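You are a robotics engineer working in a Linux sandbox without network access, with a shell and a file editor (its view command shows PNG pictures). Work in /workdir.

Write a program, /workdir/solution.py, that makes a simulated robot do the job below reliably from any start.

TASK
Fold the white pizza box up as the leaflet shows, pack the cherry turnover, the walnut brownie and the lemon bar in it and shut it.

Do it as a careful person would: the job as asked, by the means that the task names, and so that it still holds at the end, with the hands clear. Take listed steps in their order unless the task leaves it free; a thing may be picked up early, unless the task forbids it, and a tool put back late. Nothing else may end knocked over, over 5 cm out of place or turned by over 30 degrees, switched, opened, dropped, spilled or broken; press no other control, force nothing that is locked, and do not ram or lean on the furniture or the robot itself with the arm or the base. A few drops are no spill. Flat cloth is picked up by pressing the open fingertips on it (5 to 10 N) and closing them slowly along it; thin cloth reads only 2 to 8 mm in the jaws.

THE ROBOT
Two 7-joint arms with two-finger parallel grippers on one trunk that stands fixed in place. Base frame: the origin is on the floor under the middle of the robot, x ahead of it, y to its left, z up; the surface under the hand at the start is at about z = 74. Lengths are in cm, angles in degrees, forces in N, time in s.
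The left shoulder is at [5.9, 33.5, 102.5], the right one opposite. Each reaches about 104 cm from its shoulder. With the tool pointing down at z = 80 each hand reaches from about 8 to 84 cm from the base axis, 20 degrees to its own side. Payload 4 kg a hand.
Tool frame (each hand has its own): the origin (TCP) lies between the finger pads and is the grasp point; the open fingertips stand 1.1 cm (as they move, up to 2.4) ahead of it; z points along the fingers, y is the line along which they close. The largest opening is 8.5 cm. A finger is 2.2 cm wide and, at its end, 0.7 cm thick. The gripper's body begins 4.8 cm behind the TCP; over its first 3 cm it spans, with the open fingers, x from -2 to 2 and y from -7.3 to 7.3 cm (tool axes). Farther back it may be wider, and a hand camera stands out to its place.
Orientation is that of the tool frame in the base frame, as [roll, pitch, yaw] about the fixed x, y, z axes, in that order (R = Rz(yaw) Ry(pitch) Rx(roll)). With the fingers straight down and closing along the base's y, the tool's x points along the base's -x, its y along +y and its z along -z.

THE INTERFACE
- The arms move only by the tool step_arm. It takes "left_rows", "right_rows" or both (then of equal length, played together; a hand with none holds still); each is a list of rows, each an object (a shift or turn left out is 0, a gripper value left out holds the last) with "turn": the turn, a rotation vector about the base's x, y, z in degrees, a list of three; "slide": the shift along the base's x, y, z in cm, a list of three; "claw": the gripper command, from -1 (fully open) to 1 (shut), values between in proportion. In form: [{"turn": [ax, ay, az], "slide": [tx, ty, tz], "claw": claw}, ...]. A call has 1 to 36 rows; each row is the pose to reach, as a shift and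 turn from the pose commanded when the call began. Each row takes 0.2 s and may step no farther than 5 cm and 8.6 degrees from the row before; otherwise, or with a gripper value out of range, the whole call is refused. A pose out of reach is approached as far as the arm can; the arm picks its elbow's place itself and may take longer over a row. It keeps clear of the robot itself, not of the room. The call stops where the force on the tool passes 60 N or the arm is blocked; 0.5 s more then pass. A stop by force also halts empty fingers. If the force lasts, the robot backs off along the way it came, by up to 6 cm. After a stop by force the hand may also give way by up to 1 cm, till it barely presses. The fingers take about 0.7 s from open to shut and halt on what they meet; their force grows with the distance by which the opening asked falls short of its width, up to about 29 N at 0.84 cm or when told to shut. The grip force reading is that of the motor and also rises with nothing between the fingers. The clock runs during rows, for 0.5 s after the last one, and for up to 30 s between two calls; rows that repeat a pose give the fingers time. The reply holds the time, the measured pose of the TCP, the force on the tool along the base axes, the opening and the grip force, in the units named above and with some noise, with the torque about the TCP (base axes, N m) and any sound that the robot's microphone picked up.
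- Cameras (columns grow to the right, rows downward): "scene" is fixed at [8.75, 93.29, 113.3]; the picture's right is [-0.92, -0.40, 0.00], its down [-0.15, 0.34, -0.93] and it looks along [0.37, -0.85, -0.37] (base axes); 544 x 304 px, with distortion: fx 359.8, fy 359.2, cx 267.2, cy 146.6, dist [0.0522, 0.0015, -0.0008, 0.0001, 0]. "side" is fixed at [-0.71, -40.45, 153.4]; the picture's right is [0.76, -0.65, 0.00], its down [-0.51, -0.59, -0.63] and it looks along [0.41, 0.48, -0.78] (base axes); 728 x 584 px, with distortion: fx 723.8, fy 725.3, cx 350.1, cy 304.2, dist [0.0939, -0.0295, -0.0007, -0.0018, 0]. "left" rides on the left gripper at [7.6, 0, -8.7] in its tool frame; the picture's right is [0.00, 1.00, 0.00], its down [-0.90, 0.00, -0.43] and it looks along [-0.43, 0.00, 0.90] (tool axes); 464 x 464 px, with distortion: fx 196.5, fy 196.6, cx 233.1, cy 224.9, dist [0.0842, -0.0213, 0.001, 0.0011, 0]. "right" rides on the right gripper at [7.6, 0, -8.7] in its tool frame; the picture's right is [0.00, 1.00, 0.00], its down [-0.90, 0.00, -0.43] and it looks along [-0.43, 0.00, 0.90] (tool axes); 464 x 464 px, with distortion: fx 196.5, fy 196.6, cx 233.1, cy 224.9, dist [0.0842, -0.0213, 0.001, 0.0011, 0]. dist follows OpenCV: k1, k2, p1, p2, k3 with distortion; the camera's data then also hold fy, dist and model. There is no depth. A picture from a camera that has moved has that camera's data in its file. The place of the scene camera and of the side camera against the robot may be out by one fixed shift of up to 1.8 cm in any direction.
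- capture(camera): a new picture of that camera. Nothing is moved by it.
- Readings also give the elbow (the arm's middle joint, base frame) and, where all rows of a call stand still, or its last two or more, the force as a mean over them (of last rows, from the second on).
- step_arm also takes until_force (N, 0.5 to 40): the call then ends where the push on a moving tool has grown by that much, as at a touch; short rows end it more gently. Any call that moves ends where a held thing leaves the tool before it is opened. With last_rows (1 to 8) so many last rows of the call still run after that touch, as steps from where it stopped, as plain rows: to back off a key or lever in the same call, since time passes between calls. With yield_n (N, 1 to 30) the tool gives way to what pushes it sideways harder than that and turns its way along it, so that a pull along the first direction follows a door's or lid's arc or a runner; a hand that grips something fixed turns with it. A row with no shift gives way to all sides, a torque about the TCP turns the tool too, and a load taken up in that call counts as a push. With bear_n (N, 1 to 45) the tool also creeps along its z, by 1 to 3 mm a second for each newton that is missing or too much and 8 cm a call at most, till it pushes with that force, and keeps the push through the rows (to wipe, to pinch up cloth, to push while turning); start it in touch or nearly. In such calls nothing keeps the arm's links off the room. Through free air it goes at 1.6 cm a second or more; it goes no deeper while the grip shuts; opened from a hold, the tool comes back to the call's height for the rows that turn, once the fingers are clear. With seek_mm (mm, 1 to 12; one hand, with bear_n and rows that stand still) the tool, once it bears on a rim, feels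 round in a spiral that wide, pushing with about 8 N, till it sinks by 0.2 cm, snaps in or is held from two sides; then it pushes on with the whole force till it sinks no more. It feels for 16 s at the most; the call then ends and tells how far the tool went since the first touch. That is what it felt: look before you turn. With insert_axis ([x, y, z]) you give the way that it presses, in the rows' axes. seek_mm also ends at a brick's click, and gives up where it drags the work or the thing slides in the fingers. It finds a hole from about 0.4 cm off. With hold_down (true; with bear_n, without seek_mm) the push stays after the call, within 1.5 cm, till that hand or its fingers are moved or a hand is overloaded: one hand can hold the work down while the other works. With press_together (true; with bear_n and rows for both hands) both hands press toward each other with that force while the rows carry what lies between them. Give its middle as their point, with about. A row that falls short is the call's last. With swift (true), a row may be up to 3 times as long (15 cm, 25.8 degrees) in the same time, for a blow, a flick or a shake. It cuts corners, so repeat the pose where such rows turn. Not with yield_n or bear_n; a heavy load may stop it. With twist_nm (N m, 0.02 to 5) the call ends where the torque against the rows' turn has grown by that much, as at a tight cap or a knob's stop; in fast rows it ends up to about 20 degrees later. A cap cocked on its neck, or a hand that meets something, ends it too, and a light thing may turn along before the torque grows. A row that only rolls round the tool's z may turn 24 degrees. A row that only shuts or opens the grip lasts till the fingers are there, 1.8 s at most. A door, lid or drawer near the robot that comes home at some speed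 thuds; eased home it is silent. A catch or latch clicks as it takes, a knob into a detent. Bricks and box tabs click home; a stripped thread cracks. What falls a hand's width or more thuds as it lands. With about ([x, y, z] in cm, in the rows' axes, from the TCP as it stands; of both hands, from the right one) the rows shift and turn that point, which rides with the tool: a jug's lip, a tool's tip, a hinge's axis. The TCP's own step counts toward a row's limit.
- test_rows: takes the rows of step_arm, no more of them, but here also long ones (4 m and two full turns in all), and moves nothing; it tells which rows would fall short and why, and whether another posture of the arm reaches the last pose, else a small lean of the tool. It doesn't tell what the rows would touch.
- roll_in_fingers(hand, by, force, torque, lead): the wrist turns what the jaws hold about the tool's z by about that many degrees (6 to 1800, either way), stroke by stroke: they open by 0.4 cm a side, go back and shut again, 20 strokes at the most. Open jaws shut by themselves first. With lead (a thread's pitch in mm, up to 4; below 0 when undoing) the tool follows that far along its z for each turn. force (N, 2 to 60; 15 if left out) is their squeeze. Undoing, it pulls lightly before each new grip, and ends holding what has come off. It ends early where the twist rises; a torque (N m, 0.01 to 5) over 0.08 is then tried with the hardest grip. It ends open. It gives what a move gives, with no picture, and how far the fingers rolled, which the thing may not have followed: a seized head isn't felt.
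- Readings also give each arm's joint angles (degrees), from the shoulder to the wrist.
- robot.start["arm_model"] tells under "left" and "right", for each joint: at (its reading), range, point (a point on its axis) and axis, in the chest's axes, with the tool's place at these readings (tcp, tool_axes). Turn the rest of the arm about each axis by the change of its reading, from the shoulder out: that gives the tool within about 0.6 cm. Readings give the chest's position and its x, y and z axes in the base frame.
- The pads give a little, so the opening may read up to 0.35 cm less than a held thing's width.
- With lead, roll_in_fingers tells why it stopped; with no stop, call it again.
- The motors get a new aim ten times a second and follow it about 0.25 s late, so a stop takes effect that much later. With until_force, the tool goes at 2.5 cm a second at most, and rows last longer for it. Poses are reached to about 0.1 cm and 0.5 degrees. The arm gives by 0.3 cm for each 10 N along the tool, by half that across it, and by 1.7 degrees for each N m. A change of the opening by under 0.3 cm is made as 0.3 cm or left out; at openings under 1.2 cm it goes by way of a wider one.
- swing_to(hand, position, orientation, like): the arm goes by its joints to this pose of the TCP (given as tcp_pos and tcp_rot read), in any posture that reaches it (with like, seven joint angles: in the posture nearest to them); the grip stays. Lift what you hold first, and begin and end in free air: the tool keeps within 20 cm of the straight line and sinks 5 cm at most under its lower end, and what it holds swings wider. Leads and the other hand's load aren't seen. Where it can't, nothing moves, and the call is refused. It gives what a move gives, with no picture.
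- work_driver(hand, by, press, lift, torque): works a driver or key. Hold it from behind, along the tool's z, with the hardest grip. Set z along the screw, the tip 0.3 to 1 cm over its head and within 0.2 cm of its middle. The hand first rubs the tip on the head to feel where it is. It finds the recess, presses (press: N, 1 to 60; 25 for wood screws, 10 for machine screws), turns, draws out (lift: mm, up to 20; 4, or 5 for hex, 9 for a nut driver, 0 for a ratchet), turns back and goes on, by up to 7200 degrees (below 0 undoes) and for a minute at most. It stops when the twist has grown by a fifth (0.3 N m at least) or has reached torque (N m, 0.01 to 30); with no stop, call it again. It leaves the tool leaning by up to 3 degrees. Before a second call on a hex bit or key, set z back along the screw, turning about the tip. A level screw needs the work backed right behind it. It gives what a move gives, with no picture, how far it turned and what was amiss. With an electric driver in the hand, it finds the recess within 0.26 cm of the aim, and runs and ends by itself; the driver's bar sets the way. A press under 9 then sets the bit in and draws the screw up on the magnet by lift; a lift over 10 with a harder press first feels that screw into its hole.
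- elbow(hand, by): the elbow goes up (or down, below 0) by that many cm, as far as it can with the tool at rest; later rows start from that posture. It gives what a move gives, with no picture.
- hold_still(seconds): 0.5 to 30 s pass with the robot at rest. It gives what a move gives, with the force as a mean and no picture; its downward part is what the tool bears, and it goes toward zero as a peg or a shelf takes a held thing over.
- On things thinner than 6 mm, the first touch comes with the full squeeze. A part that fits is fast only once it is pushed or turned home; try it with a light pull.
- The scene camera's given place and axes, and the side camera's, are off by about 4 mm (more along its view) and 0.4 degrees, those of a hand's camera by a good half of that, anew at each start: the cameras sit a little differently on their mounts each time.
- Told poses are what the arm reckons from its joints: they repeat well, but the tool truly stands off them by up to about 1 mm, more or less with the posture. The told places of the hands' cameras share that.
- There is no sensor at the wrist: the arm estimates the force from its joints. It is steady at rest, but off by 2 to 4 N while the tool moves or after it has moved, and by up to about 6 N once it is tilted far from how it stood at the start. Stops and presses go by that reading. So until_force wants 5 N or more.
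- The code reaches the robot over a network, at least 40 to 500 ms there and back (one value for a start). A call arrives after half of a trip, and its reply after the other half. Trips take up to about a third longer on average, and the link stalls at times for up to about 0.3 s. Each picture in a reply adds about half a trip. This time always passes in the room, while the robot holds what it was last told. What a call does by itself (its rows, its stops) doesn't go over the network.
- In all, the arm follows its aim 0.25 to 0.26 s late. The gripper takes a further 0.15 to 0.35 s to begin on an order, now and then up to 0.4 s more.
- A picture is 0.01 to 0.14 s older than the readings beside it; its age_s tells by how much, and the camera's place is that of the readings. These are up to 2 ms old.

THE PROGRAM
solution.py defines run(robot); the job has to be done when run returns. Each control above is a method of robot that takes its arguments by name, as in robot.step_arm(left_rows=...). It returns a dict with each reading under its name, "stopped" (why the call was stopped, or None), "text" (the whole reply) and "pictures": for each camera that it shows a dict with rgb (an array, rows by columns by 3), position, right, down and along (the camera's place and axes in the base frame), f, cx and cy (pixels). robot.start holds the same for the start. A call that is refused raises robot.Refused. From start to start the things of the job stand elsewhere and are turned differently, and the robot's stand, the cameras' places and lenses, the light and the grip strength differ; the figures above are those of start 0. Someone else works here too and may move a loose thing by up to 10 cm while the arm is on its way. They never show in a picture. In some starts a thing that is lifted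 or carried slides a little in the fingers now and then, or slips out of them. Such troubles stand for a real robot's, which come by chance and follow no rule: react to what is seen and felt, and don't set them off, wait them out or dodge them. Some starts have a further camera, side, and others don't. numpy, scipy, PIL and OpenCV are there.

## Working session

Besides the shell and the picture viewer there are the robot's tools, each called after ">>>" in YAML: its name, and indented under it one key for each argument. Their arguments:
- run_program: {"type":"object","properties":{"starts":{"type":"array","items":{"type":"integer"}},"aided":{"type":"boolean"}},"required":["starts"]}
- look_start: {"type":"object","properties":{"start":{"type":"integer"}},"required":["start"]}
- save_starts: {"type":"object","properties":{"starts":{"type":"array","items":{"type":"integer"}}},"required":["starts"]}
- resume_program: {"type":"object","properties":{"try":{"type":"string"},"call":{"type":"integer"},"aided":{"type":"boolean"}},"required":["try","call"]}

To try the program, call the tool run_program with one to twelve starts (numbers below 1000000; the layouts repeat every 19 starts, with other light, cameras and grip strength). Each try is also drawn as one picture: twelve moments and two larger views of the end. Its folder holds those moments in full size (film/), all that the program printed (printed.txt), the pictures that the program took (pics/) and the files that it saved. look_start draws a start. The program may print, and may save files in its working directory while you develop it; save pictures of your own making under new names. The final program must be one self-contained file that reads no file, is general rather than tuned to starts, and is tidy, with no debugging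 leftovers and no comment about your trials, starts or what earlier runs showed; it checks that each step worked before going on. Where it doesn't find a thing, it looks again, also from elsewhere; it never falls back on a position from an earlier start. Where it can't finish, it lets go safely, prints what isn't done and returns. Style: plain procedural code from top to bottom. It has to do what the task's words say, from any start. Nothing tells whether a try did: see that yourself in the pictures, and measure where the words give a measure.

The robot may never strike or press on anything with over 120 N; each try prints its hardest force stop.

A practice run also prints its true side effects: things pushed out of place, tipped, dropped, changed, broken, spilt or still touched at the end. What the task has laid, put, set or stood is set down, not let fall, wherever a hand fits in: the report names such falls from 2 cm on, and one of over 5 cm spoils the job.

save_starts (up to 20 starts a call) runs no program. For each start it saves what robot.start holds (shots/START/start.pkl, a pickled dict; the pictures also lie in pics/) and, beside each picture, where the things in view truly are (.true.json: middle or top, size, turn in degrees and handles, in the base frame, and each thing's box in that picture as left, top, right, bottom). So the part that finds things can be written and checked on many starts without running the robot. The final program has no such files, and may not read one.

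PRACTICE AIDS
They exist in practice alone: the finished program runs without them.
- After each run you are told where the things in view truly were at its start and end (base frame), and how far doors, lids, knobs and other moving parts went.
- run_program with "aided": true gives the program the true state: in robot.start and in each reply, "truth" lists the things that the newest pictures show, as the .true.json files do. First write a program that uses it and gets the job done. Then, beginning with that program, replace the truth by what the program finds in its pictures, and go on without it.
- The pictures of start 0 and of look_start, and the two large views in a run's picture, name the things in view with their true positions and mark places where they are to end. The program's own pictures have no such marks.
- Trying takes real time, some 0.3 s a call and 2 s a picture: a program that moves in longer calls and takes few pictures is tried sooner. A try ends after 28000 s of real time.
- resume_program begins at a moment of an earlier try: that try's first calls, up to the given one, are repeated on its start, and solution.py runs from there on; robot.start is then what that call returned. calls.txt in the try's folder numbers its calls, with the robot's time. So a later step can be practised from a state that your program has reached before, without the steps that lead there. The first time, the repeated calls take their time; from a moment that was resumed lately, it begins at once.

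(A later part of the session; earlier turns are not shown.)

```bash
cd /workdir && cat dev/mock.py; cp dev/bak/final_065.py solution.py; OMP_NUM_THREADS=1 timeout 500 python3 dev/mock.py 2>&1 | tail -12;  cp dev/bak/final_066.py solution.py; OMP_NUM_THREADS=1 timeout 500 python3 dev/mock.py 2>&1 | tail -12
```

```text
"""Kinematic smoke test of solution.py: catches code errors only."""
import os,sys,tempfile,time,numpy as np,cv2
from scipy.spatial.transform import Rotation
G={'__name__':'sol'}; exec(compile(open('/workdir/solution.py').read(),'solution.py','exec'),G); os.chdir(tempfile.mkdtemp())
S=G['S']
def callers(): 
    f=sys._getframe(); out=[]
    while f: out.append(f.f_code.co_name); f=f.f_back
    return out
class Robot:
    class Refused(Exception): pass
    def __init__(s):
        s.t=0; s.p={'left':np.array([50,20,102.]),'right':np.array([49,-23,100.])}; s.R={h:np.diag([-1.,1,-1]) for h in s.p}; s.w={h:8.5 for h in s.p}
        s.food={'cherry turnover':[45,-20,30],'walnut brownie':[60,-22,100],'lemon bar':[36,-28,60]}; s.held=None; s.calls=0
        S.update(box=np.array([47,13,8.]),creases=dict.fromkeys(G['PANELS'],0),mount={}); s.box=S['box'].copy()
        s.start=s.reply(); s.start['pictures']={c:s.pic(c) for c in ('left','right','scene')}
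    def reply(s,text=''):
        r={'time_s':s.t,'stopped':None,'text':text}; s.calls+=1; c=callers()
        for h in s.p:
            tip=s.p[h][2]+2.4*s.R[h][2,2]
            r.update({h+'_tcp_pos':s.p[h].tolist(),h+'_tcp_rot':Rotation.from_matrix(s.R[h]).as_euler('xyz',degrees=True).tolist(),h+'_force':[0,0,(15*max(0,(79.6 if 'press_tabs_home' in c else 74.3)-tip)) if 'press' in c else 0],
                      h+'_gripper_width':max(s.w[h],0.28),h+'_finger_force':2.0*(s.held is not None),h+'_joint angles':[0]*7,h+'_wrist_torque':[0,0,0]})
        return r
    def pic(s,c):
        if c=='scene': pos=np.array([8.75,93.29,113.3]); A=np.array([[-.92,-.4,0],[-.15,.34,-.93],[.37,-.85,-.37]])
        else: pos=s.p[c]+s.R[c]@[7.6,0,-8.7]; A=np.array([[0,1,0],[-.902,0,-.432],[-.432,0,.902]])@s.R[c].T
        u,v=np.meshgrid(np.arange(464),np.arange(464)); d=np.stack([(u-232)/196.5,(v-232)/196.5,u*0+1],-1)@A
        x=pos[0]+d[...,0]*(74-pos[2])/np.minimum(d[...,2],-1e-3); im=np.where(((x>26)&(x<95))[...,None],[110,170,165],[120,118,115]).astype(np.uint8)
        def paint(P,col):
            q=(P-pos)@A.T
            if (q[:,2]<0.5).all(): return
            pts=[a for a in q if a[2]>=0.5]+[a+(b-a)*(0.5-a[2])/(b[2]-a[2]) for a in q for b in q if a[2]>0.5>b[2]]
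            q=np.array(pts); cv2.fillConvexPoly(im,cv2.convexHull(np.int32(16*(232+196.5*q[:,:2]/q[:,2:]))),col,cv2.LINE_AA,4)
        if 'place_box' in callers(): s.box=S['box'].copy()
        for so in G['box_solids'](): paint(G['placed'](so,s.box),(225,225,225))
        for n,pl in s.food.items():
            if n!=s.held: paint(G['placed'](G['PASTRIES'][n][0],pl),{'c':(220,150,60),'w':(90,55,45),'l':(235,225,150)}[n[0]])
        return dict(rgb=im,position=pos.tolist(),right=A[0].tolist(),down=A[1].tolist(),along=A[2].tolist(),f=196.5,cx=232,cy=232)
    def capture(s,camera): r=s.reply(); r['pictures']={camera:s.pic(camera)}; return r
    def hold_still(s,seconds): assert .5<=seconds<=30; s.t+=seconds+.5; return s.reply()
    def swing_to(s,hand,position,orientation,like): s.p[hand]=np.array(position,float); s.R[hand]=Rotation.from_euler('xyz',orientation,degrees=True).as_matrix(); return s.reply()
    def step_arm(s,left_rows=None,right_rows=None,**o):
        import json; json.dumps([left_rows,right_rows,o])
        for h,rows in (('left',left_rows),('right',right_rows)):
            if rows is None: continue
            assert 1<=len(rows)<=36; p0,R0=s.p[h],s.R[h]
            for r in rows:
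                p=p0+r['slide']; R=Rotation.from_rotvec(r['turn'],degrees=True).as_matrix()@R0
                assert np.linalg.norm(p-s.p[h])<=5 and np.degrees(Rotation.from_matrix(R@s.R[h].T).magnitude())<=8.6,(callers(),p-s.p[h])
                if s.held and h=='right': s.food[s.held]=[p[0],p[1],s.food[s.held][2]+Rotation.from_matrix(R@s.R[h].T).as_rotvec(degrees=True)[2]]
                s.p[h],s.R[h]=p,R; s.t+=.2
                if 'claw' in r: s.w[h]=4.26*(1-r['claw'])
                if h=='right':
                    near=[n for n,f in s.food.items() if np.linalg.norm(p-[f[0],f[1],76])<2]
                    s.held=(s.held or (near[0] if near else None)) if s.w[h]<4.1 else None
        s.t+=.7; c=callers()
        return s.reply('heard: click, click' if 'press_tabs_home' in c and 'press' in c else '')
_l=G['likeliest']
def likeliest(view):
    b=dict(S['creases']); _l(view); S['creases']=b
G['likeliest']=likeliest
if 'lift_edge' in G:
    _e=G['lift_edge']; G['lift_edge']=lambda *a:(True,)+_e(*a)[1:]
_k=G['lock_front']
t=time.time(); r=Robot(); G['run'](r); print('mock ended: t=%.0f calls=%d real=%.0f'%(r.t,r.calls,time.time()-t)); os.system('tail -3 log.txt 2>/dev/null | cut -c1-150')
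The box is folded, packed and shut.
mock ended: t=1040 calls=418 real=10
While packing the lemon bar: the lemon bar is not to be seen.
While packing the lemon bar: the lemon bar is not to be seen.
While packing the lemon bar: the lemon bar is not to be seen.
While packing the lemon bar: the lemon bar is not to be seen.
While packing the lemon bar: the lemon bar is not to be seen.
While packing the lemon bar: the lemon bar is not to be seen.
Not done: packing the lemon bar, shutting the lid.
mock ended: t=1038 calls=488 real=14
```

```bash
cd /workdir && sed -i "s/\[110,170,165\]/[128,172,160]/; s/'l':(235,225,150)/'l':(235,230,195)/" dev/mock.py && OMP_NUM_THREADS=1 timeout 500 python3 dev/mock.py 2>&1 | tail -4; cmp solution.py dev/bak/final_066.py && echo same
```

```text
While packing the lemon bar: the lemon bar is not to be seen.
While packing the lemon bar: the lemon bar is not to be seen.
Not done: packing the lemon bar, shutting the lid.
mock ended: t=1056 calls=494 real=14
same
```

>>> run_program:
  starts: [238,248,249,250,251,252,253,254,255,256,257]

```text
start 238: the program ran to its end; ended at 1227 s after 456 calls; force stops 0; side effects: none; picture: runs/066_start238/film.png
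truly, at the start (base frame, cm): white pizza box middle [48.9, 23.5, 74.1], turned 20.0 degrees; cherry turnover middle [55.4, -8.5, 75.0], turned 44.0 degrees; white pizza box inside top [48.8, 23.7, 74.3], turned 20.0 degrees; walnut brownie middle [39.4, -4.0, 74.9], turned 51.0 degrees; lemon bar middle [67.2, -7.5, 75.0], turned 76.0 degrees; white pizza box back wall middle [44.8, 34.9, 74.1], turned to -0.0 degrees (shut 90.0, open 0.0); white pizza box left front ear middle [42.1, 8.1, 74.1], turned to -0.0 degrees (shut 90.0, open 0.0); white pizza box left side middle [38.0, 19.7, 74.1], turned to 0.0 degrees (shut 90.0, open 0.0); white pizza box right side middle [59.7, 27.4, 74.1], turned to 0.0 degrees (shut 90.0, open 0.0); white pizza box inner wall middle [54.7, 7.1, 74.1], turned to 0.0 degrees (shut 90.0, open 0.0); white pizza box front wall middle [52.9, 12.2, 74.1], turned to -0.0 degrees (shut 90.0, open 0.0); white pizza box wall top middle [53.8, 9.6, 74.1], turned to -0.0 degrees (shut 90.0, open 0.0); white pizza box left back ear middle [33.9, 31.0, 74.1], turned to 0.0 degrees (shut 90.0, open 0.0); white pizza box right back ear middle [55.7, 38.7, 74.1], turned to 0.0 degrees (shut 90.0, open 0.0); white pizza box right front ear middle [63.8, 15.9, 74.1], turned to -0.0 degrees (shut 90.0, open 0.0); white pizza box lid middle [40.9, 45.8, 74.1], turned to 0.0 degrees (shut 90.0, open 0.0)
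truly, at the end (base frame, cm): white pizza box middle [46.1, 10.5, 74.1], turned 0.0 degrees; cherry turnover middle [46.0, 6.5, 75.3], turned -1.0 degrees; white pizza box inside top [46.1, 10.7, 74.3], turned 0.0 degrees; walnut brownie middle [49.7, 13.7, 75.2], turned 89.0 degrees; lemon bar middle [42.8, 14.0, 75.3], turned 90.0 degrees; white pizza box wall top middle [46.1, 1.2, 79.0], turned to 90.1 degrees (shut 90.0, open 0.0); white pizza box lid middle [46.1, 11.1, 78.6], turned to 92.7 degrees (shut 90.0, open 0.0); white pizza box inner wall middle [46.1, 1.6, 76.6], turned to 89.1 degrees (shut 90.0, open 0.0); white pizza box front wall middle [46.1, 0.8, 76.6], turned to 89.4 degrees (shut 90.0, open 0.0); white pizza box lid flap middle [46.1, 1.9, 76.3], turned to 87.4 degrees (shut 90.0, open 0.0); white pizza box right front ear middle [52.3, 1.2, 76.6], turned to 89.6 degrees (shut 90.0, open 0.0); white pizza box left front ear middle [39.8, 1.2, 76.6], turned to 89.6 degrees (shut 90.0, open 0.0); white pizza box right lid wing middle [54.9, 10.8, 76.7], turned to 87.8 degrees (shut 90.0, open 0.0); white pizza box left lid wing middle [37.4, 10.9, 76.7], turned to 87.8 degrees (shut 90.0, open 0.0); white pizza box right side middle [55.3, 10.5, 76.6], turned to 89.6 degrees (shut 90.0, open 0.0); white pizza box left side middle [37.0, 10.6, 76.6], turned to 89.6 degrees (shut 90.0, open 0.0)
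truly, parts that move: white pizza box back wall turns from 90 (shut) to 0 (open) degrees: -0 at the start, -0.9 to 90.6 on the way, 89.4 at the end; white pizza box left front ear turns from 90 (shut) to 0 (open) degrees: -0 at the start, -30.9 to 138.6 on the way, 89.6 at the end; white pizza box left side turns from 90 (shut) to 0 (open) degrees: 0 at the start, 0 to 147.3 on the way, 89.6 at the end; white pizza box right side turns from 90 (shut) to 0 (open) degrees: 0 at the start, 0 to 146.7 on the way, 89.6 at the end; white pizza box inner wall turns from 90 (shut) to 0 (open) degrees: 0 at the start, 0 to 120.1 on the way, 89.1 at the end; white pizza box front wall turns from 90 (shut) to 0 (open) degrees: -0 at the start, -0 to 91.7 on the way, 89.4 at the end; white pizza box wall top turns from 90 (shut) to 0 (open) degrees: -0 at the start, -0 to 94 on the way, 90.1 at the end; white pizza box left back ear turns from 90 (shut) to 0 (open) degrees: 0 at the start, -30.9 to 160.2 on the way, 94.7 at the end
The box is folded, packed and shut.

start 248: the program ran to its end; ended at 1311 s after 496 calls; force stops 0; side effects: none; picture: runs/066_start248/film.png
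truly, at the start (base frame, cm): white pizza box middle [34.6, 7.1, 74.1], turned 7.0 degrees; cherry turnover middle [38.0, -21.1, 75.0], turned 106.0 degrees; white pizza box inside top [34.6, 7.3, 74.3], turned 7.0 degrees; walnut brownie middle [61.3, -6.0, 74.9], turned 180.0 degrees; lemon bar middle [48.1, -19.4, 75.0], turned -24.0 degrees; white pizza box right back ear middle [44.7, 20.4, 74.1], turned to 0.0 degrees (shut 90.0, open 0.0); white pizza box back wall middle [33.2, 19.1, 74.1], turned to -0.0 degrees (shut 90.0, open 0.0); white pizza box right side middle [46.1, 8.5, 74.1], turned to 0.0 degrees (shut 90.0, open 0.0); box leaflet middle [67.7, 21.9, 87.3], turned -87.0 degrees; white pizza box right lid wing middle [42.3, 32.2, 74.1], turned to 0.0 degrees (shut 90.0, open 0.0); white pizza box lid middle [31.8, 30.6, 74.1], turned to 0.0 degrees (shut 90.0, open 0.0); white pizza box inner wall middle [36.7, -10.3, 74.1], turned to 0.0 degrees (shut 90.0, open 0.0); white pizza box left back ear middle [21.7, 17.7, 74.1], turned to 0.0 degrees (shut 90.0, open 0.0); white pizza box right front ear middle [47.5, -3.7, 74.1], turned to -0.0 degrees (shut 90.0, open 0.0); white pizza box left side middle [23.1, 5.8, 74.1], turned to 0.0 degrees (shut 90.0, open 0.0); white pizza box wall top middle [36.4, -7.6, 74.1], turned to -0.0 degrees (shut 90.0, open 0.0)
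truly, at the end (base frame, cm): white pizza box middle [40.9, 8.0, 74.1], turned 0.0 degrees; cherry turnover middle [41.1, 3.8, 75.3], turned -179.0 degrees; white pizza box inside top [40.9, 8.1, 74.3], turned 0.0 degrees; walnut brownie middle [44.4, 11.3, 75.2], turned 90.0 degrees; lemon bar middle [37.6, 11.5, 75.3], turned -90.0 degrees; white pizza box wall top middle [40.9, -1.4, 78.9], turned to 92.0 degrees (shut 90.0, open 0.0); white pizza box lid middle [40.9, 8.5, 78.6], turned to 92.6 degrees (shut 90.0, open 0.0); white pizza box inner wall middle [40.9, -1.0, 76.6], turned to 87.2 degrees (shut 90.0, open 0.0); white pizza box front wall middle [40.9, -1.7, 76.6], turned to 89.4 degrees (shut 90.0, open 0.0); white pizza box lid flap middle [40.9, -0.6, 76.3], turned to 87.5 degrees (shut 90.0, open 0.0); white pizza box left front ear middle [34.7, -1.4, 76.6], turned to 89.6 degrees (shut 90.0, open 0.0); white pizza box right front ear middle [47.2, -1.4, 76.6], turned to 89.6 degrees (shut 90.0, open 0.0); white pizza box right lid wing middle [49.7, 8.2, 76.7], turned to 88.6 degrees (shut 90.0, open 0.0); white pizza box left lid wing middle [32.2, 8.2, 76.7], turned to 87.8 degrees (shut 90.0, open 0.0); white pizza box right side middle [50.1, 8.0, 76.6], turned to 90.0 degrees (shut 90.0, open 0.0); white pizza box left side middle [31.8, 7.9, 76.6], turned to 89.7 degrees (shut 90.0, open 0.0)
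truly, parts that move: white pizza box right back ear turns from 90 (shut) to 0 (open) degrees: 0 at the start, -42 to 158.3 on the way, 93.3 at the end; white pizza box back wall turns from 90 (shut) to 0 (open) degrees: -0 at the start, -1.3 to 90.6 on the way, 89.5 at the end; white pizza box right side turns from 90 (shut) to 0 (open) degrees: 0 at the start, 0 to 149.9 on the way, 90 at the end; white pizza box right lid wing turns from 90 (shut) to 0 (open) degrees: 0 at the start, 0 to 148.2 on the way, 88.6 at the end; white pizza box lid turns from 90 (shut) to 0 (open) degrees: 0 at the start, -1.2 to 92.6 on the way, 92.6 at the end; white pizza box inner wall turns from 90 (shut) to 0 (open) degrees: 0 at the start, 0 to 108.8 on the way, 87.2 at the end; white pizza box left back ear turns from 90 (shut) to 0 (open) degrees: 0 at the start, -47.3 to 160.2 on the way, 94.7 at the end; white pizza box right front ear turns from 90 (shut) to 0 (open) degrees: -0 at the start, -42 to 139.9 on the way, 89.6 at the end
The box is folded, packed and shut.

start 249: the program ran to its end; ended at 1247 s after 472 calls; force stops 0; side effects: none; picture: runs/066_start249/film.png
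truly, at the start (base frame, cm): white pizza box middle [58.9, 25.8, 74.1], turned 25.0 degrees; cherry turnover middle [41.6, -15.9, 75.0], turned -150.0 degrees; white pizza box inside top [58.8, 26.0, 74.3], turned 25.0 degrees; walnut brownie middle [54.9, -23.3, 74.9], turned -125.0 degrees; lemon bar middle [56.2, -2.3, 75.0], turned 88.0 degrees; white pizza box left side middle [48.4, 21.0, 74.1], turned to 0.0 degrees (shut 90.0, open 0.0); white pizza box left back ear middle [43.3, 31.9, 74.1], turned to 0.0 degrees (shut 90.0, open 0.0); white pizza box back wall middle [53.8, 36.8, 74.1], turned to -0.0 degrees (shut 90.0, open 0.0); white pizza box left front ear middle [53.5, 9.9, 74.1], turned to -0.0 degrees (shut 90.0, open 0.0); white pizza box front wall middle [63.9, 14.9, 74.1], turned to -0.0 degrees (shut 90.0, open 0.0); white pizza box wall top middle [65.1, 12.4, 74.1], turned to -0.0 degrees (shut 90.0, open 0.0); white pizza box left lid wing middle [39.2, 43.1, 74.1], turned to 0.0 degrees (shut 90.0, open 0.0); white pizza box right side middle [69.4, 30.7, 74.1], turned to 0.0 degrees (shut 90.0, open 0.0); white pizza box inner wall middle [66.2, 10.0, 74.1], turned to 0.0 degrees (shut 90.0, open 0.0); white pizza box lid middle [48.9, 47.3, 74.1], turned to 0.0 degrees (shut 90.0, open 0.0); white pizza box right back ear middle [64.3, 41.6, 74.1], turned to 0.0 degrees (shut 90.0, open 0.0)
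truly, at the end (base frame, cm): white pizza box middle [46.0, 7.8, 74.1], turned 0.0 degrees; cherry turnover middle [46.0, 4.0, 75.3], turned 179.0 degrees; white pizza box inside top [46.0, 8.0, 74.3], turned 0.0 degrees; walnut brownie middle [49.4, 11.1, 75.2], turned -90.0 degrees; lemon bar middle [42.6, 11.3, 75.3], turned 90.0 degrees; white pizza box wall top middle [46.0, -1.6, 79.0], turned to 88.8 degrees (shut 90.0, open 0.0); white pizza box lid middle [46.0, 8.3, 78.6], turned to 91.8 degrees (shut 90.0, open 0.0); white pizza box inner wall middle [46.0, -1.2, 76.6], turned to 90.4 degrees (shut 90.0, open 0.0); white pizza box front wall middle [46.0, -1.9, 76.6], turned to 89.4 degrees (shut 90.0, open 0.0); white pizza box lid flap middle [46.0, -0.8, 76.3], turned to 88.6 degrees (shut 90.0, open 0.0); white pizza box right front ear middle [52.2, -1.6, 76.6], turned to 89.6 degrees (shut 90.0, open 0.0); white pizza box left front ear middle [39.7, -1.5, 76.6], turned to 89.6 degrees (shut 90.0, open 0.0); white pizza box right lid wing middle [54.8, 8.0, 76.7], turned to 87.8 degrees (shut 90.0, open 0.0); white pizza box left lid wing middle [37.2, 8.0, 76.7], turned to 87.8 degrees (shut 90.0, open 0.0); white pizza box right side middle [55.1, 7.8, 76.6], turned to 89.6 degrees (shut 90.0, open 0.0); white pizza box left side middle [36.8, 7.8, 76.6], turned to 89.6 degrees (shut 90.0, open 0.0)
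truly, parts that move: white pizza box left side turns from 90 (shut) to 0 (open) degrees: 0 at the start, 0 to 145.5 on the way, 89.6 at the end; white pizza box left back ear turns from 90 (shut) to 0 (open) degrees: 0 at the start, -26.4 to 157.2 on the way, 93.3 at the end; white pizza box back wall turns from 90 (shut) to 0 (open) degrees: -0 at the start, -0.5 to 90.6 on the way, 90.3 at the end; white pizza box left front ear turns from 90 (shut) to 0 (open) degrees: -0 at the start, -26.4 to 139.4 on the way, 89.6 at the end; white pizza box front wall turns from 90 (shut) to 0 (open) degrees: -0 at the start, -0 to 91.8 on the way, 89.4 at the end; white pizza box wall top turns from 90 (shut) to 0 (open) degrees: -0 at the start, -0 to 92.5 on the way, 88.8 at the end; white pizza box left lid wing turns from 90 (shut) to 0 (open) degrees: 0 at the start, 0 to 143.3 on the way, 87.8 at the end; white pizza box right side turns from 90 (shut) to 0 (open) degrees: 0 at the start, 0 to 146.7 on the way, 89.6 at the end
The box is folded, packed and shut.

start 250: the program ran to its end; ended at 1207 s after 462 calls; force stops 0; side effects: none; picture: runs/066_start250/film.png
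truly, at the start (base frame, cm): white pizza box middle [41.6, 13.9, 74.1], turned 6.0 degrees; cherry turnover middle [30.9, -23.0, 75.0], turned 134.0 degrees; white pizza box inside top [41.6, 14.1, 74.3], turned 6.0 degrees; walnut brownie middle [45.5, -13.6, 74.9], turned -98.0 degrees; lemon bar middle [55.2, -12.8, 75.0], turned -123.0 degrees; white pizza box right back ear middle [52.0, 27.0, 74.1], turned to 0.0 degrees (shut 90.0, open 0.0); white pizza box right side middle [53.1, 15.0, 74.1], turned to 0.0 degrees (shut 90.0, open 0.0); white pizza box back wall middle [40.5, 25.9, 74.1], turned to -0.0 degrees (shut 90.0, open 0.0); white pizza box right lid wing middle [49.8, 38.8, 74.1], turned to 0.0 degrees (shut 90.0, open 0.0); white pizza box lid middle [39.3, 37.4, 74.1], turned to 0.0 degrees (shut 90.0, open 0.0); white pizza box right front ear middle [54.3, 2.8, 74.1], turned to -0.0 degrees (shut 90.0, open 0.0); white pizza box left back ear middle [29.0, 24.8, 74.1], turned to 0.0 degrees (shut 90.0, open 0.0); white pizza box front wall middle [42.8, 1.9, 74.1], turned to -0.0 degrees (shut 90.0, open 0.0); white pizza box left side middle [30.1, 12.8, 74.1], turned to 0.0 degrees (shut 90.0, open 0.0); white pizza box inner wall middle [43.3, -3.5, 74.1], turned to 0.0 degrees (shut 90.0, open 0.0); box leaflet middle [78.4, 8.9, 87.3], turned -81.0 degrees
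truly, at the end (base frame, cm): white pizza box middle [47.2, 8.0, 74.1], turned 1.0 degrees; cherry turnover middle [47.5, 4.1, 75.3], turned -179.0 degrees; white pizza box inside top [47.2, 8.1, 74.3], turned 1.0 degrees; walnut brownie middle [50.6, 11.3, 75.2], turned -89.0 degrees; lemon bar middle [43.9, 11.4, 75.3], turned -89.0 degrees; white pizza box wall top middle [47.3, -1.4, 79.0], turned to 87.8 degrees (shut 90.0, open 0.0); white pizza box lid middle [47.2, 8.6, 79.1], turned to 91.4 degrees (shut 90.0, open 0.0); white pizza box lid flap middle [47.3, -0.6, 77.2], turned to 88.1 degrees (shut 90.0, open 0.0); white pizza box inner wall middle [47.3, -1.0, 76.6], turned to 91.4 degrees (shut 90.0, open 0.0); white pizza box front wall middle [47.3, -1.7, 76.6], turned to 89.4 degrees (shut 90.0, open 0.0); white pizza box right front ear middle [53.6, -1.3, 76.6], turned to 89.6 degrees (shut 90.0, open 0.0); white pizza box left front ear middle [41.1, -1.4, 76.6], turned to 89.6 degrees (shut 90.0, open 0.0); white pizza box right lid wing middle [56.0, 8.4, 77.2], turned to 89.4 degrees (shut 90.0, open 0.0); white pizza box left lid wing middle [38.5, 8.2, 77.2], turned to 88.4 degrees (shut 90.0, open 0.0); white pizza box right side middle [56.4, 8.1, 76.6], turned to 89.6 degrees (shut 90.0, open 0.0); white pizza box left side middle [38.1, 7.9, 76.6], turned to 89.6 degrees (shut 90.0, open 0.0)
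truly, parts that move: white pizza box right back ear turns from 90 (shut) to 0 (open) degrees: 0 at the start, -27.9 to 157.6 on the way, 93.7 at the end; white pizza box right side turns from 90 (shut) to 0 (open) degrees: 0 at the start, 0 to 146.7 on the way, 89.6 at the end; white pizza box back wall turns from 90 (shut) to 0 (open) degrees: -0 at the start, -0.4 to 90.6 on the way, 87.8 at the end; white pizza box right lid wing turns from 90 (shut) to 0 (open) degrees: 0 at the start, 0 to 149.6 on the way, 89.4 at the end; white pizza box lid turns from 90 (shut) to 0 (open) degrees: 0 at the start, -0.6 to 92.1 on the way, 91.4 at the end; white pizza box right front ear turns from 90 (shut) to 0 (open) degrees: -0 at the start, -27.9 to 136.7 on the way, 89.6 at the end; white pizza box left back ear turns from 90 (shut) to 0 (open) degrees: 0 at the start, -30.7 to 159.6 on the way, 95.1 at the end; white pizza box front wall turns from 90 (shut) to 0 (open) degrees: -0 at the start, -0 to 91.8 on the way, 89.4 at the end
The box is folded, packed and shut.

start 251: the program ran to its end; ended at 1144 s after 435 calls; force stops 0; side effects: none; picture: runs/066_start251/film.png
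truly, at the start (base frame, cm): white pizza box middle [50.2, 8.8, 74.1], turned 9.0 degrees; cherry turnover middle [58.8, -22.2, 75.0], turned 87.0 degrees; white pizza box inside top [50.2, 9.0, 74.3], turned 9.0 degrees; walnut brownie middle [32.9, -33.4, 74.9], turned 89.0 degrees; lemon bar middle [41.3, -23.5, 75.0], turned -123.0 degrees; white pizza box left side middle [38.8, 7.0, 74.1], turned to 0.0 degrees (shut 90.0, open 0.0); white pizza box left front ear middle [40.8, -5.1, 74.1], turned to -0.0 degrees (shut 90.0, open 0.0); white pizza box left back ear middle [36.9, 18.8, 74.1], turned to 0.0 degrees (shut 90.0, open 0.0); white pizza box front wall middle [52.1, -3.1, 74.1], turned to -0.0 degrees (shut 90.0, open 0.0); white pizza box wall top middle [52.6, -5.8, 74.1], turned to -0.0 degrees (shut 90.0, open 0.0); white pizza box back wall middle [48.3, 20.7, 74.1], turned to -0.0 degrees (shut 90.0, open 0.0); white pizza box inner wall middle [53.0, -8.5, 74.1], turned to 0.0 degrees (shut 90.0, open 0.0); white pizza box right side middle [61.6, 10.7, 74.1], turned to 0.0 degrees (shut 90.0, open 0.0); white pizza box left lid wing middle [35.9, 30.8, 74.1], turned to 0.0 degrees (shut 90.0, open 0.0); white pizza box right front ear middle [63.6, -1.4, 74.1], turned to -0.0 degrees (shut 90.0, open 0.0); white pizza box right back ear middle [59.7, 22.5, 74.1], turned to 0.0 degrees (shut 90.0, open 0.0)
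truly, at the end (base frame, cm): white pizza box middle [47.2, 7.6, 74.1], turned 0.0 degrees; cherry turnover middle [47.1, 3.6, 75.3], turned 0.0 degrees; white pizza box inside top [47.2, 7.8, 74.3], turned 0.0 degrees; walnut brownie middle [50.5, 11.0, 75.2], turned 90.0 degrees; lemon bar middle [43.7, 11.1, 75.3], turned -90.0 degrees; white pizza box wall top middle [47.2, -1.7, 79.0], turned to 89.2 degrees (shut 90.0, open 0.0); white pizza box lid middle [47.2, 8.2, 78.6], turned to 92.3 degrees (shut 90.0, open 0.0); white pizza box inner wall middle [47.2, -1.3, 76.6], turned to 90.0 degrees (shut 90.0, open 0.0); white pizza box front wall middle [47.2, -2.0, 76.6], turned to 89.4 degrees (shut 90.0, open 0.0); white pizza box lid flap middle [47.2, -1.0, 76.3], turned to 87.9 degrees (shut 90.0, open 0.0); white pizza box left front ear middle [41.0, -1.7, 76.6], turned to 89.6 degrees (shut 90.0, open 0.0); white pizza box right front ear middle [53.4, -1.7, 76.6], turned to 89.6 degrees (shut 90.0, open 0.0); white pizza box left lid wing middle [38.4, 7.9, 76.7], turned to 88.2 degrees (shut 90.0, open 0.0); white pizza box right lid wing middle [56.0, 7.9, 76.7], turned to 87.8 degrees (shut 90.0, open 0.0); white pizza box left side middle [38.0, 7.6, 76.6], turned to 89.6 degrees (shut 90.0, open 0.0); white pizza box right side middle [56.3, 7.7, 76.6], turned to 89.6 degrees (shut 90.0, open 0.0)
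truly, parts that move: white pizza box left side turns from 90 (shut) to 0 (open) degrees: 0 at the start, 0 to 146.8 on the way, 89.6 at the end; white pizza box left front ear turns from 90 (shut) to 0 (open) degrees: -0 at the start, -28.4 to 137.9 on the way, 89.6 at the end; white pizza box left back ear turns from 90 (shut) to 0 (open) degrees: 0 at the start, -28.3 to 160.1 on the way, 94.9 at the end; white pizza box front wall turns from 90 (shut) to 0 (open) degrees: -0 at the start, -0 to 91.1 on the way, 89.4 at the end; white pizza box wall top turns from 90 (shut) to 0 (open) degrees: -0 at the start, -0 to 93.2 on the way, 89.2 at the end; white pizza box back wall turns from 90 (shut) to 0 (open) degrees: -0 at the start, -0.8 to 90.7 on the way, 89.8 at the end; white pizza box inner wall turns from 90 (shut) to 0 (open) degrees: 0 at the start, 0 to 121.3 on the way, 90 at the end; white pizza box right side turns from 90 (shut) to 0 (open) degrees: 0 at the start, 0 to 149.6 on the way, 89.6 at the end
The box is folded, packed and shut.

start 252: the program ran to its end; ended at 1229 s after 482 calls; force stops 0; side effects: none; picture: runs/066_start252/film.png
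truly, at the start (base frame, cm): white pizza box middle [49.3, 17.8, 74.1], turned -16.0 degrees; cherry turnover middle [60.3, -2.5, 75.0], turned -10.0 degrees; white pizza box inside top [49.4, 18.0, 74.3], turned -16.0 degrees; walnut brownie middle [69.4, -12.1, 74.9], turned 168.0 degrees; lemon bar middle [42.9, -8.3, 75.0], turned -20.0 degrees; white pizza box inner wall middle [44.5, 1.0, 74.1], turned to 0.0 degrees (shut 90.0, open 0.0); white pizza box left side middle [38.2, 21.0, 74.1], turned to 0.0 degrees (shut 90.0, open 0.0); white pizza box right front ear middle [57.1, 2.9, 74.1], turned to -0.0 degrees (shut 90.0, open 0.0); white pizza box wall top middle [45.2, 3.6, 74.1], turned to -0.0 degrees (shut 90.0, open 0.0); white pizza box left back ear middle [41.6, 32.6, 74.1], turned to 0.0 degrees (shut 90.0, open 0.0); white pizza box left front ear middle [34.9, 9.3, 74.1], turned to -0.0 degrees (shut 90.0, open 0.0); white pizza box back wall middle [52.7, 29.4, 74.1], turned to -0.0 degrees (shut 90.0, open 0.0); white pizza box front wall middle [46.0, 6.2, 74.1], turned to -0.0 degrees (shut 90.0, open 0.0); white pizza box right side middle [60.5, 14.6, 74.1], turned to 0.0 degrees (shut 90.0, open 0.0); white pizza box left lid wing middle [45.8, 43.8, 74.1], turned to 0.0 degrees (shut 90.0, open 0.0); white pizza box right back ear middle [63.8, 26.2, 74.1], turned to 0.0 degrees (shut 90.0, open 0.0)
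truly, at the end (base frame, cm): white pizza box middle [46.0, 8.2, 74.1], turned 1.0 degrees; cherry turnover middle [46.2, 4.2, 75.3], turned 1.0 degrees; white pizza box inside top [46.0, 8.3, 74.3], turned 1.0 degrees; walnut brownie middle [49.3, 11.6, 75.2], turned 91.0 degrees; lemon bar middle [42.5, 11.6, 75.3], turned -89.0 degrees; white pizza box wall top middle [46.2, -1.2, 79.0], turned to 89.7 degrees (shut 90.0, open 0.0); white pizza box lid middle [46.0, 8.7, 78.6], turned to 92.4 degrees (shut 90.0, open 0.0); white pizza box inner wall middle [46.1, -0.8, 76.6], turned to 89.5 degrees (shut 90.0, open 0.0); white pizza box front wall middle [46.2, -1.5, 76.6], turned to 89.4 degrees (shut 90.0, open 0.0); white pizza box lid flap middle [46.1, -0.5, 76.3], turned to 87.8 degrees (shut 90.0, open 0.0); white pizza box left front ear middle [39.9, -1.3, 76.6], turned to 89.6 degrees (shut 90.0, open 0.0); white pizza box right front ear middle [52.4, -1.1, 76.6], turned to 89.6 degrees (shut 90.0, open 0.0); white pizza box left lid wing middle [37.2, 8.3, 76.7], turned to 87.8 degrees (shut 90.0, open 0.0); white pizza box right lid wing middle [54.8, 8.5, 76.7], turned to 87.8 degrees (shut 90.0, open 0.0); white pizza box left side middle [36.9, 8.0, 76.6], turned to 89.6 degrees (shut 90.0, open 0.0); white pizza box right side middle [55.2, 8.3, 76.6], turned to 89.6 degrees (shut 90.0, open 0.0)
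truly, parts that move: white pizza box inner wall turns from 90 (shut) to 0 (open) degrees: 0 at the start, 0 to 120 on the way, 89.5 at the end; white pizza box left side turns from 90 (shut) to 0 (open) degrees: 0 at the start, 0 to 146.5 on the way, 89.6 at the end; white pizza box right front ear turns from 90 (shut) to 0 (open) degrees: -0 at the start, -27.9 to 139 on the way, 89.6 at the end; white pizza box wall top turns from 90 (shut) to 0 (open) degrees: -0 at the start, -0 to 93.1 on the way, 89.7 at the end; white pizza box left back ear turns from 90 (shut) to 0 (open) degrees: 0 at the start, -27.9 to 156.4 on the way, 92.8 at the end; white pizza box left front ear turns from 90 (shut) to 0 (open) degrees: -0 at the start, -27.9 to 139.2 on the way, 89.6 at the end; white pizza box back wall turns from 90 (shut) to 0 (open) degrees: -0 at the start, -0.6 to 90.6 on the way, 89.7 at the end; white pizza box front wall turns from 90 (shut) to 0 (open) degrees: -0 at the start, -0 to 91.8 on the way, 89.4 at the end
The box is folded, packed and shut.

start 253: the program ran to its end; ended at 1232 s after 468 calls; force stops 0; side effects: none; picture: runs/066_start253/film.png
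truly, at the start (base frame, cm): white pizza box middle [47.7, 16.9, 74.1], turned -14.0 degrees; cherry turnover middle [43.2, -26.3, 75.0], turned -92.0 degrees; white pizza box inside top [47.7, 17.0, 74.3], turned -14.0 degrees; walnut brownie middle [42.9, -16.8, 74.9], turned 158.0 degrees; lemon bar middle [63.7, -9.9, 75.0], turned -116.0 degrees; white pizza box back wall middle [50.5, 28.6, 74.1], turned to -0.0 degrees (shut 90.0, open 0.0); white pizza box right side middle [58.9, 14.1, 74.1], turned to 0.0 degrees (shut 90.0, open 0.0); white pizza box right back ear middle [61.7, 25.8, 74.1], turned to 0.0 degrees (shut 90.0, open 0.0); white pizza box left side middle [36.4, 19.6, 74.1], turned to 0.0 degrees (shut 90.0, open 0.0); white pizza box front wall middle [44.8, 5.1, 74.1], turned to -0.0 degrees (shut 90.0, open 0.0); white pizza box left back ear middle [39.3, 31.3, 74.1], turned to 0.0 degrees (shut 90.0, open 0.0); white pizza box right front ear middle [55.9, 2.2, 74.1], turned to -0.0 degrees (shut 90.0, open 0.0); white pizza box wall top middle [44.1, 2.5, 74.1], turned to -0.0 degrees (shut 90.0, open 0.0); white pizza box lid middle [53.3, 39.8, 74.1], turned to 0.0 degrees (shut 90.0, open 0.0); white pizza box left front ear middle [33.5, 7.7, 74.1], turned to -0.0 degrees (shut 90.0, open 0.0); white pizza box inner wall middle [43.5, -0.1, 74.1], turned to 0.0 degrees (shut 90.0, open 0.0)
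truly, at the end (base frame, cm): white pizza box middle [47.5, 7.6, 74.1], turned 1.0 degrees; cherry turnover middle [47.6, 3.8, 75.3], turned -179.0 degrees; white pizza box inside top [47.5, 7.8, 74.3], turned 1.0 degrees; walnut brownie middle [50.9, 11.3, 75.2], turned 91.0 degrees; lemon bar middle [44.0, 11.1, 75.3], turned -89.0 degrees; white pizza box wall top middle [47.6, -1.8, 78.9], turned to 92.2 degrees (shut 90.0, open 0.0); white pizza box lid middle [47.5, 8.1, 78.6], turned to 92.5 degrees (shut 90.0, open 0.0); white pizza box inner wall middle [47.6, -1.4, 76.6], turned to 86.9 degrees (shut 90.0, open 0.0); white pizza box front wall middle [47.6, -2.1, 76.6], turned to 89.4 degrees (shut 90.0, open 0.0); white pizza box lid flap middle [47.6, -1.0, 76.3], turned to 87.6 degrees (shut 90.0, open 0.0); white pizza box left front ear middle [41.4, -1.8, 76.6], turned to 89.6 degrees (shut 90.0, open 0.0); white pizza box right front ear middle [53.8, -1.7, 76.5], turned to 89.6 degrees (shut 90.0, open 0.0); white pizza box left lid wing middle [38.7, 7.8, 76.7], turned to 87.8 degrees (shut 90.0, open 0.0); white pizza box right lid wing middle [56.2, 8.0, 76.7], turned to 88.3 degrees (shut 90.0, open 0.0); white pizza box left side middle [38.3, 7.5, 76.6], turned to 89.6 degrees (shut 90.0, open 0.0); white pizza box right side middle [56.6, 7.7, 76.6], turned to 90.1 degrees (shut 90.0, open 0.0)
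truly, parts that move: white pizza box back wall turns from 90 (shut) to 0 (open) degrees: -0 at the start, -1.6 to 90.6 on the way, 89.6 at the end; white pizza box right side turns from 90 (shut) to 0 (open) degrees: 0 at the start, 0 to 151.8 on the way, 90.1 at the end; white pizza box right back ear turns from 90 (shut) to 0 (open) degrees: 0 at the start, -49.2 to 161 on the way, 95.1 at the end; white pizza box left side turns from 90 (shut) to 0 (open) degrees: 0 at the start, 0 to 146.7 on the way, 89.6 at the end; white pizza box front wall turns from 90 (shut) to 0 (open) degrees: -0 at the start, -0 to 91 on the way, 89.4 at the end; white pizza box left back ear turns from 90 (shut) to 0 (open) degrees: 0 at the start, -27.9 to 157.7 on the way, 93.2 at the end; white pizza box right front ear turns from 90 (shut) to 0 (open) degrees: -0 at the start, -49.3 to 141 on the way, 89.6 at the end; white pizza box wall top turns from 90 (shut) to 0 (open) degrees: -0 at the start, -0 to 97.9 on the way, 92.2 at the end
While folding the far wing: the far wing does not stand.
The box is folded, packed and shut.

start 254: the program ran to its end; ended at 2021 s after 792 calls; force stops 0; side effects: none; picture: runs/066_start254/film.png
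truly, at the start (base frame, cm): white pizza box middle [58.0, 19.6, 74.1], turned 17.0 degrees; cherry turnover middle [51.0, -17.2, 75.0], turned 29.0 degrees; white pizza box inside top [57.9, 19.8, 74.3], turned 17.0 degrees; walnut brownie middle [68.2, -24.4, 74.9], turned 85.0 degrees; lemon bar middle [58.8, -7.1, 75.0], turned 150.0 degrees; white pizza box left back ear middle [43.4, 27.7, 74.1], turned to 0.0 degrees (shut 90.0, open 0.0); white pizza box left side middle [46.9, 16.2, 74.1], turned to 0.0 degrees (shut 90.0, open 0.0); white pizza box back wall middle [54.4, 31.2, 74.1], turned to -0.0 degrees (shut 90.0, open 0.0); white pizza box left lid wing middle [40.8, 39.4, 74.1], turned to 0.0 degrees (shut 90.0, open 0.0); white pizza box lid middle [51.0, 42.2, 74.1], turned to 0.0 degrees (shut 90.0, open 0.0); white pizza box left front ear middle [50.5, 4.5, 74.1], turned to -0.0 degrees (shut 90.0, open 0.0); white pizza box right back ear middle [65.5, 34.5, 74.1], turned to 0.0 degrees (shut 90.0, open 0.0); white pizza box right side middle [69.0, 23.0, 74.1], turned to 0.0 degrees (shut 90.0, open 0.0); white pizza box front wall middle [61.5, 8.1, 74.1], turned to -0.0 degrees (shut 90.0, open 0.0); white pizza box wall top middle [62.3, 5.5, 74.1], turned to -0.0 degrees (shut 90.0, open 0.0); white pizza box right lid wing middle [61.0, 45.6, 74.1], turned to 0.0 degrees (shut 90.0, open 0.0)
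truly, at the end (base frame, cm): white pizza box middle [49.2, 11.8, 74.1], turned -1.0 degrees; cherry turnover middle [49.0, 7.9, 75.3], turned -1.0 degrees; white pizza box inside top [49.2, 11.9, 74.3], turned -1.0 degrees; walnut brownie middle [52.7, 15.1, 75.2], turned 89.0 degrees; lemon bar middle [46.0, 15.3, 75.3], turned 89.0 degrees; white pizza box wall top middle [49.1, 2.4, 78.9], turned to 90.9 degrees (shut 90.0, open 0.0); white pizza box lid middle [49.2, 12.2, 78.6], turned to 91.7 degrees (shut 90.0, open 0.0); white pizza box inner wall middle [49.1, 2.8, 76.6], turned to 88.3 degrees (shut 90.0, open 0.0); white pizza box front wall middle [49.1, 2.1, 76.6], turned to 89.4 degrees (shut 90.0, open 0.0); white pizza box lid flap middle [49.1, 3.1, 76.3], turned to 88.6 degrees (shut 90.0, open 0.0); white pizza box right front ear middle [55.3, 2.4, 76.6], turned to 89.6 degrees (shut 90.0, open 0.0); white pizza box left front ear middle [42.8, 2.5, 76.6], turned to 89.6 degrees (shut 90.0, open 0.0); white pizza box right lid wing middle [58.0, 11.9, 76.7], turned to 87.8 degrees (shut 90.0, open 0.0); white pizza box left lid wing middle [40.4, 12.1, 76.7], turned to 87.8 degrees (shut 90.0, open 0.0); white pizza box right side middle [58.4, 11.7, 76.6], turned to 89.5 degrees (shut 90.0, open 0.0); white pizza box left side middle [40.0, 11.9, 76.6], turned to 89.5 degrees (shut 90.0, open 0.0)
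truly, parts that move: white pizza box left back ear turns from 90 (shut) to 0 (open) degrees: 0 at the start, -27.9 to 159.3 on the way, 93.7 at the end; white pizza box left side turns from 90 (shut) to 0 (open) degrees: 0 at the start, 0 to 146.6 on the way, 89.5 at the end; white pizza box back wall turns from 90 (shut) to 0 (open) degrees: -0 at the start, -1.1 to 90.6 on the way, 90.3 at the end; white pizza box left lid wing turns from 90 (shut) to 0 (open) degrees: 0 at the start, 0 to 144.8 on the way, 87.8 at the end; white pizza box lid turns from 90 (shut) to 0 (open) degrees: 0 at the start, -0.7 to 91.7 on the way, 91.7 at the end; white pizza box left front ear turns from 90 (shut) to 0 (open) degrees: -0 at the start, -27.9 to 138.6 on the way, 89.6 at the end; white pizza box right back ear turns from 90 (shut) to 0 (open) degrees: 0 at the start, -49.4 to 158.7 on the way, 93 at the end; white pizza box right side turns from 90 (shut) to 0 (open) degrees: 0 at the start, 0 to 151.9 on the way, 89.5 at the end
While folding the near wing: the near wing does not stand.
While folding the near wing: the near wing does not stand.
While folding the near wing: the near wing does not stand.
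While folding the near wing: the near wing does not stand.
The box is folded, packed and shut.

start 255: the program ran to its end; ended at 1196 s after 456 calls; force stops 0; side effects: none; picture: runs/066_start255/film.png
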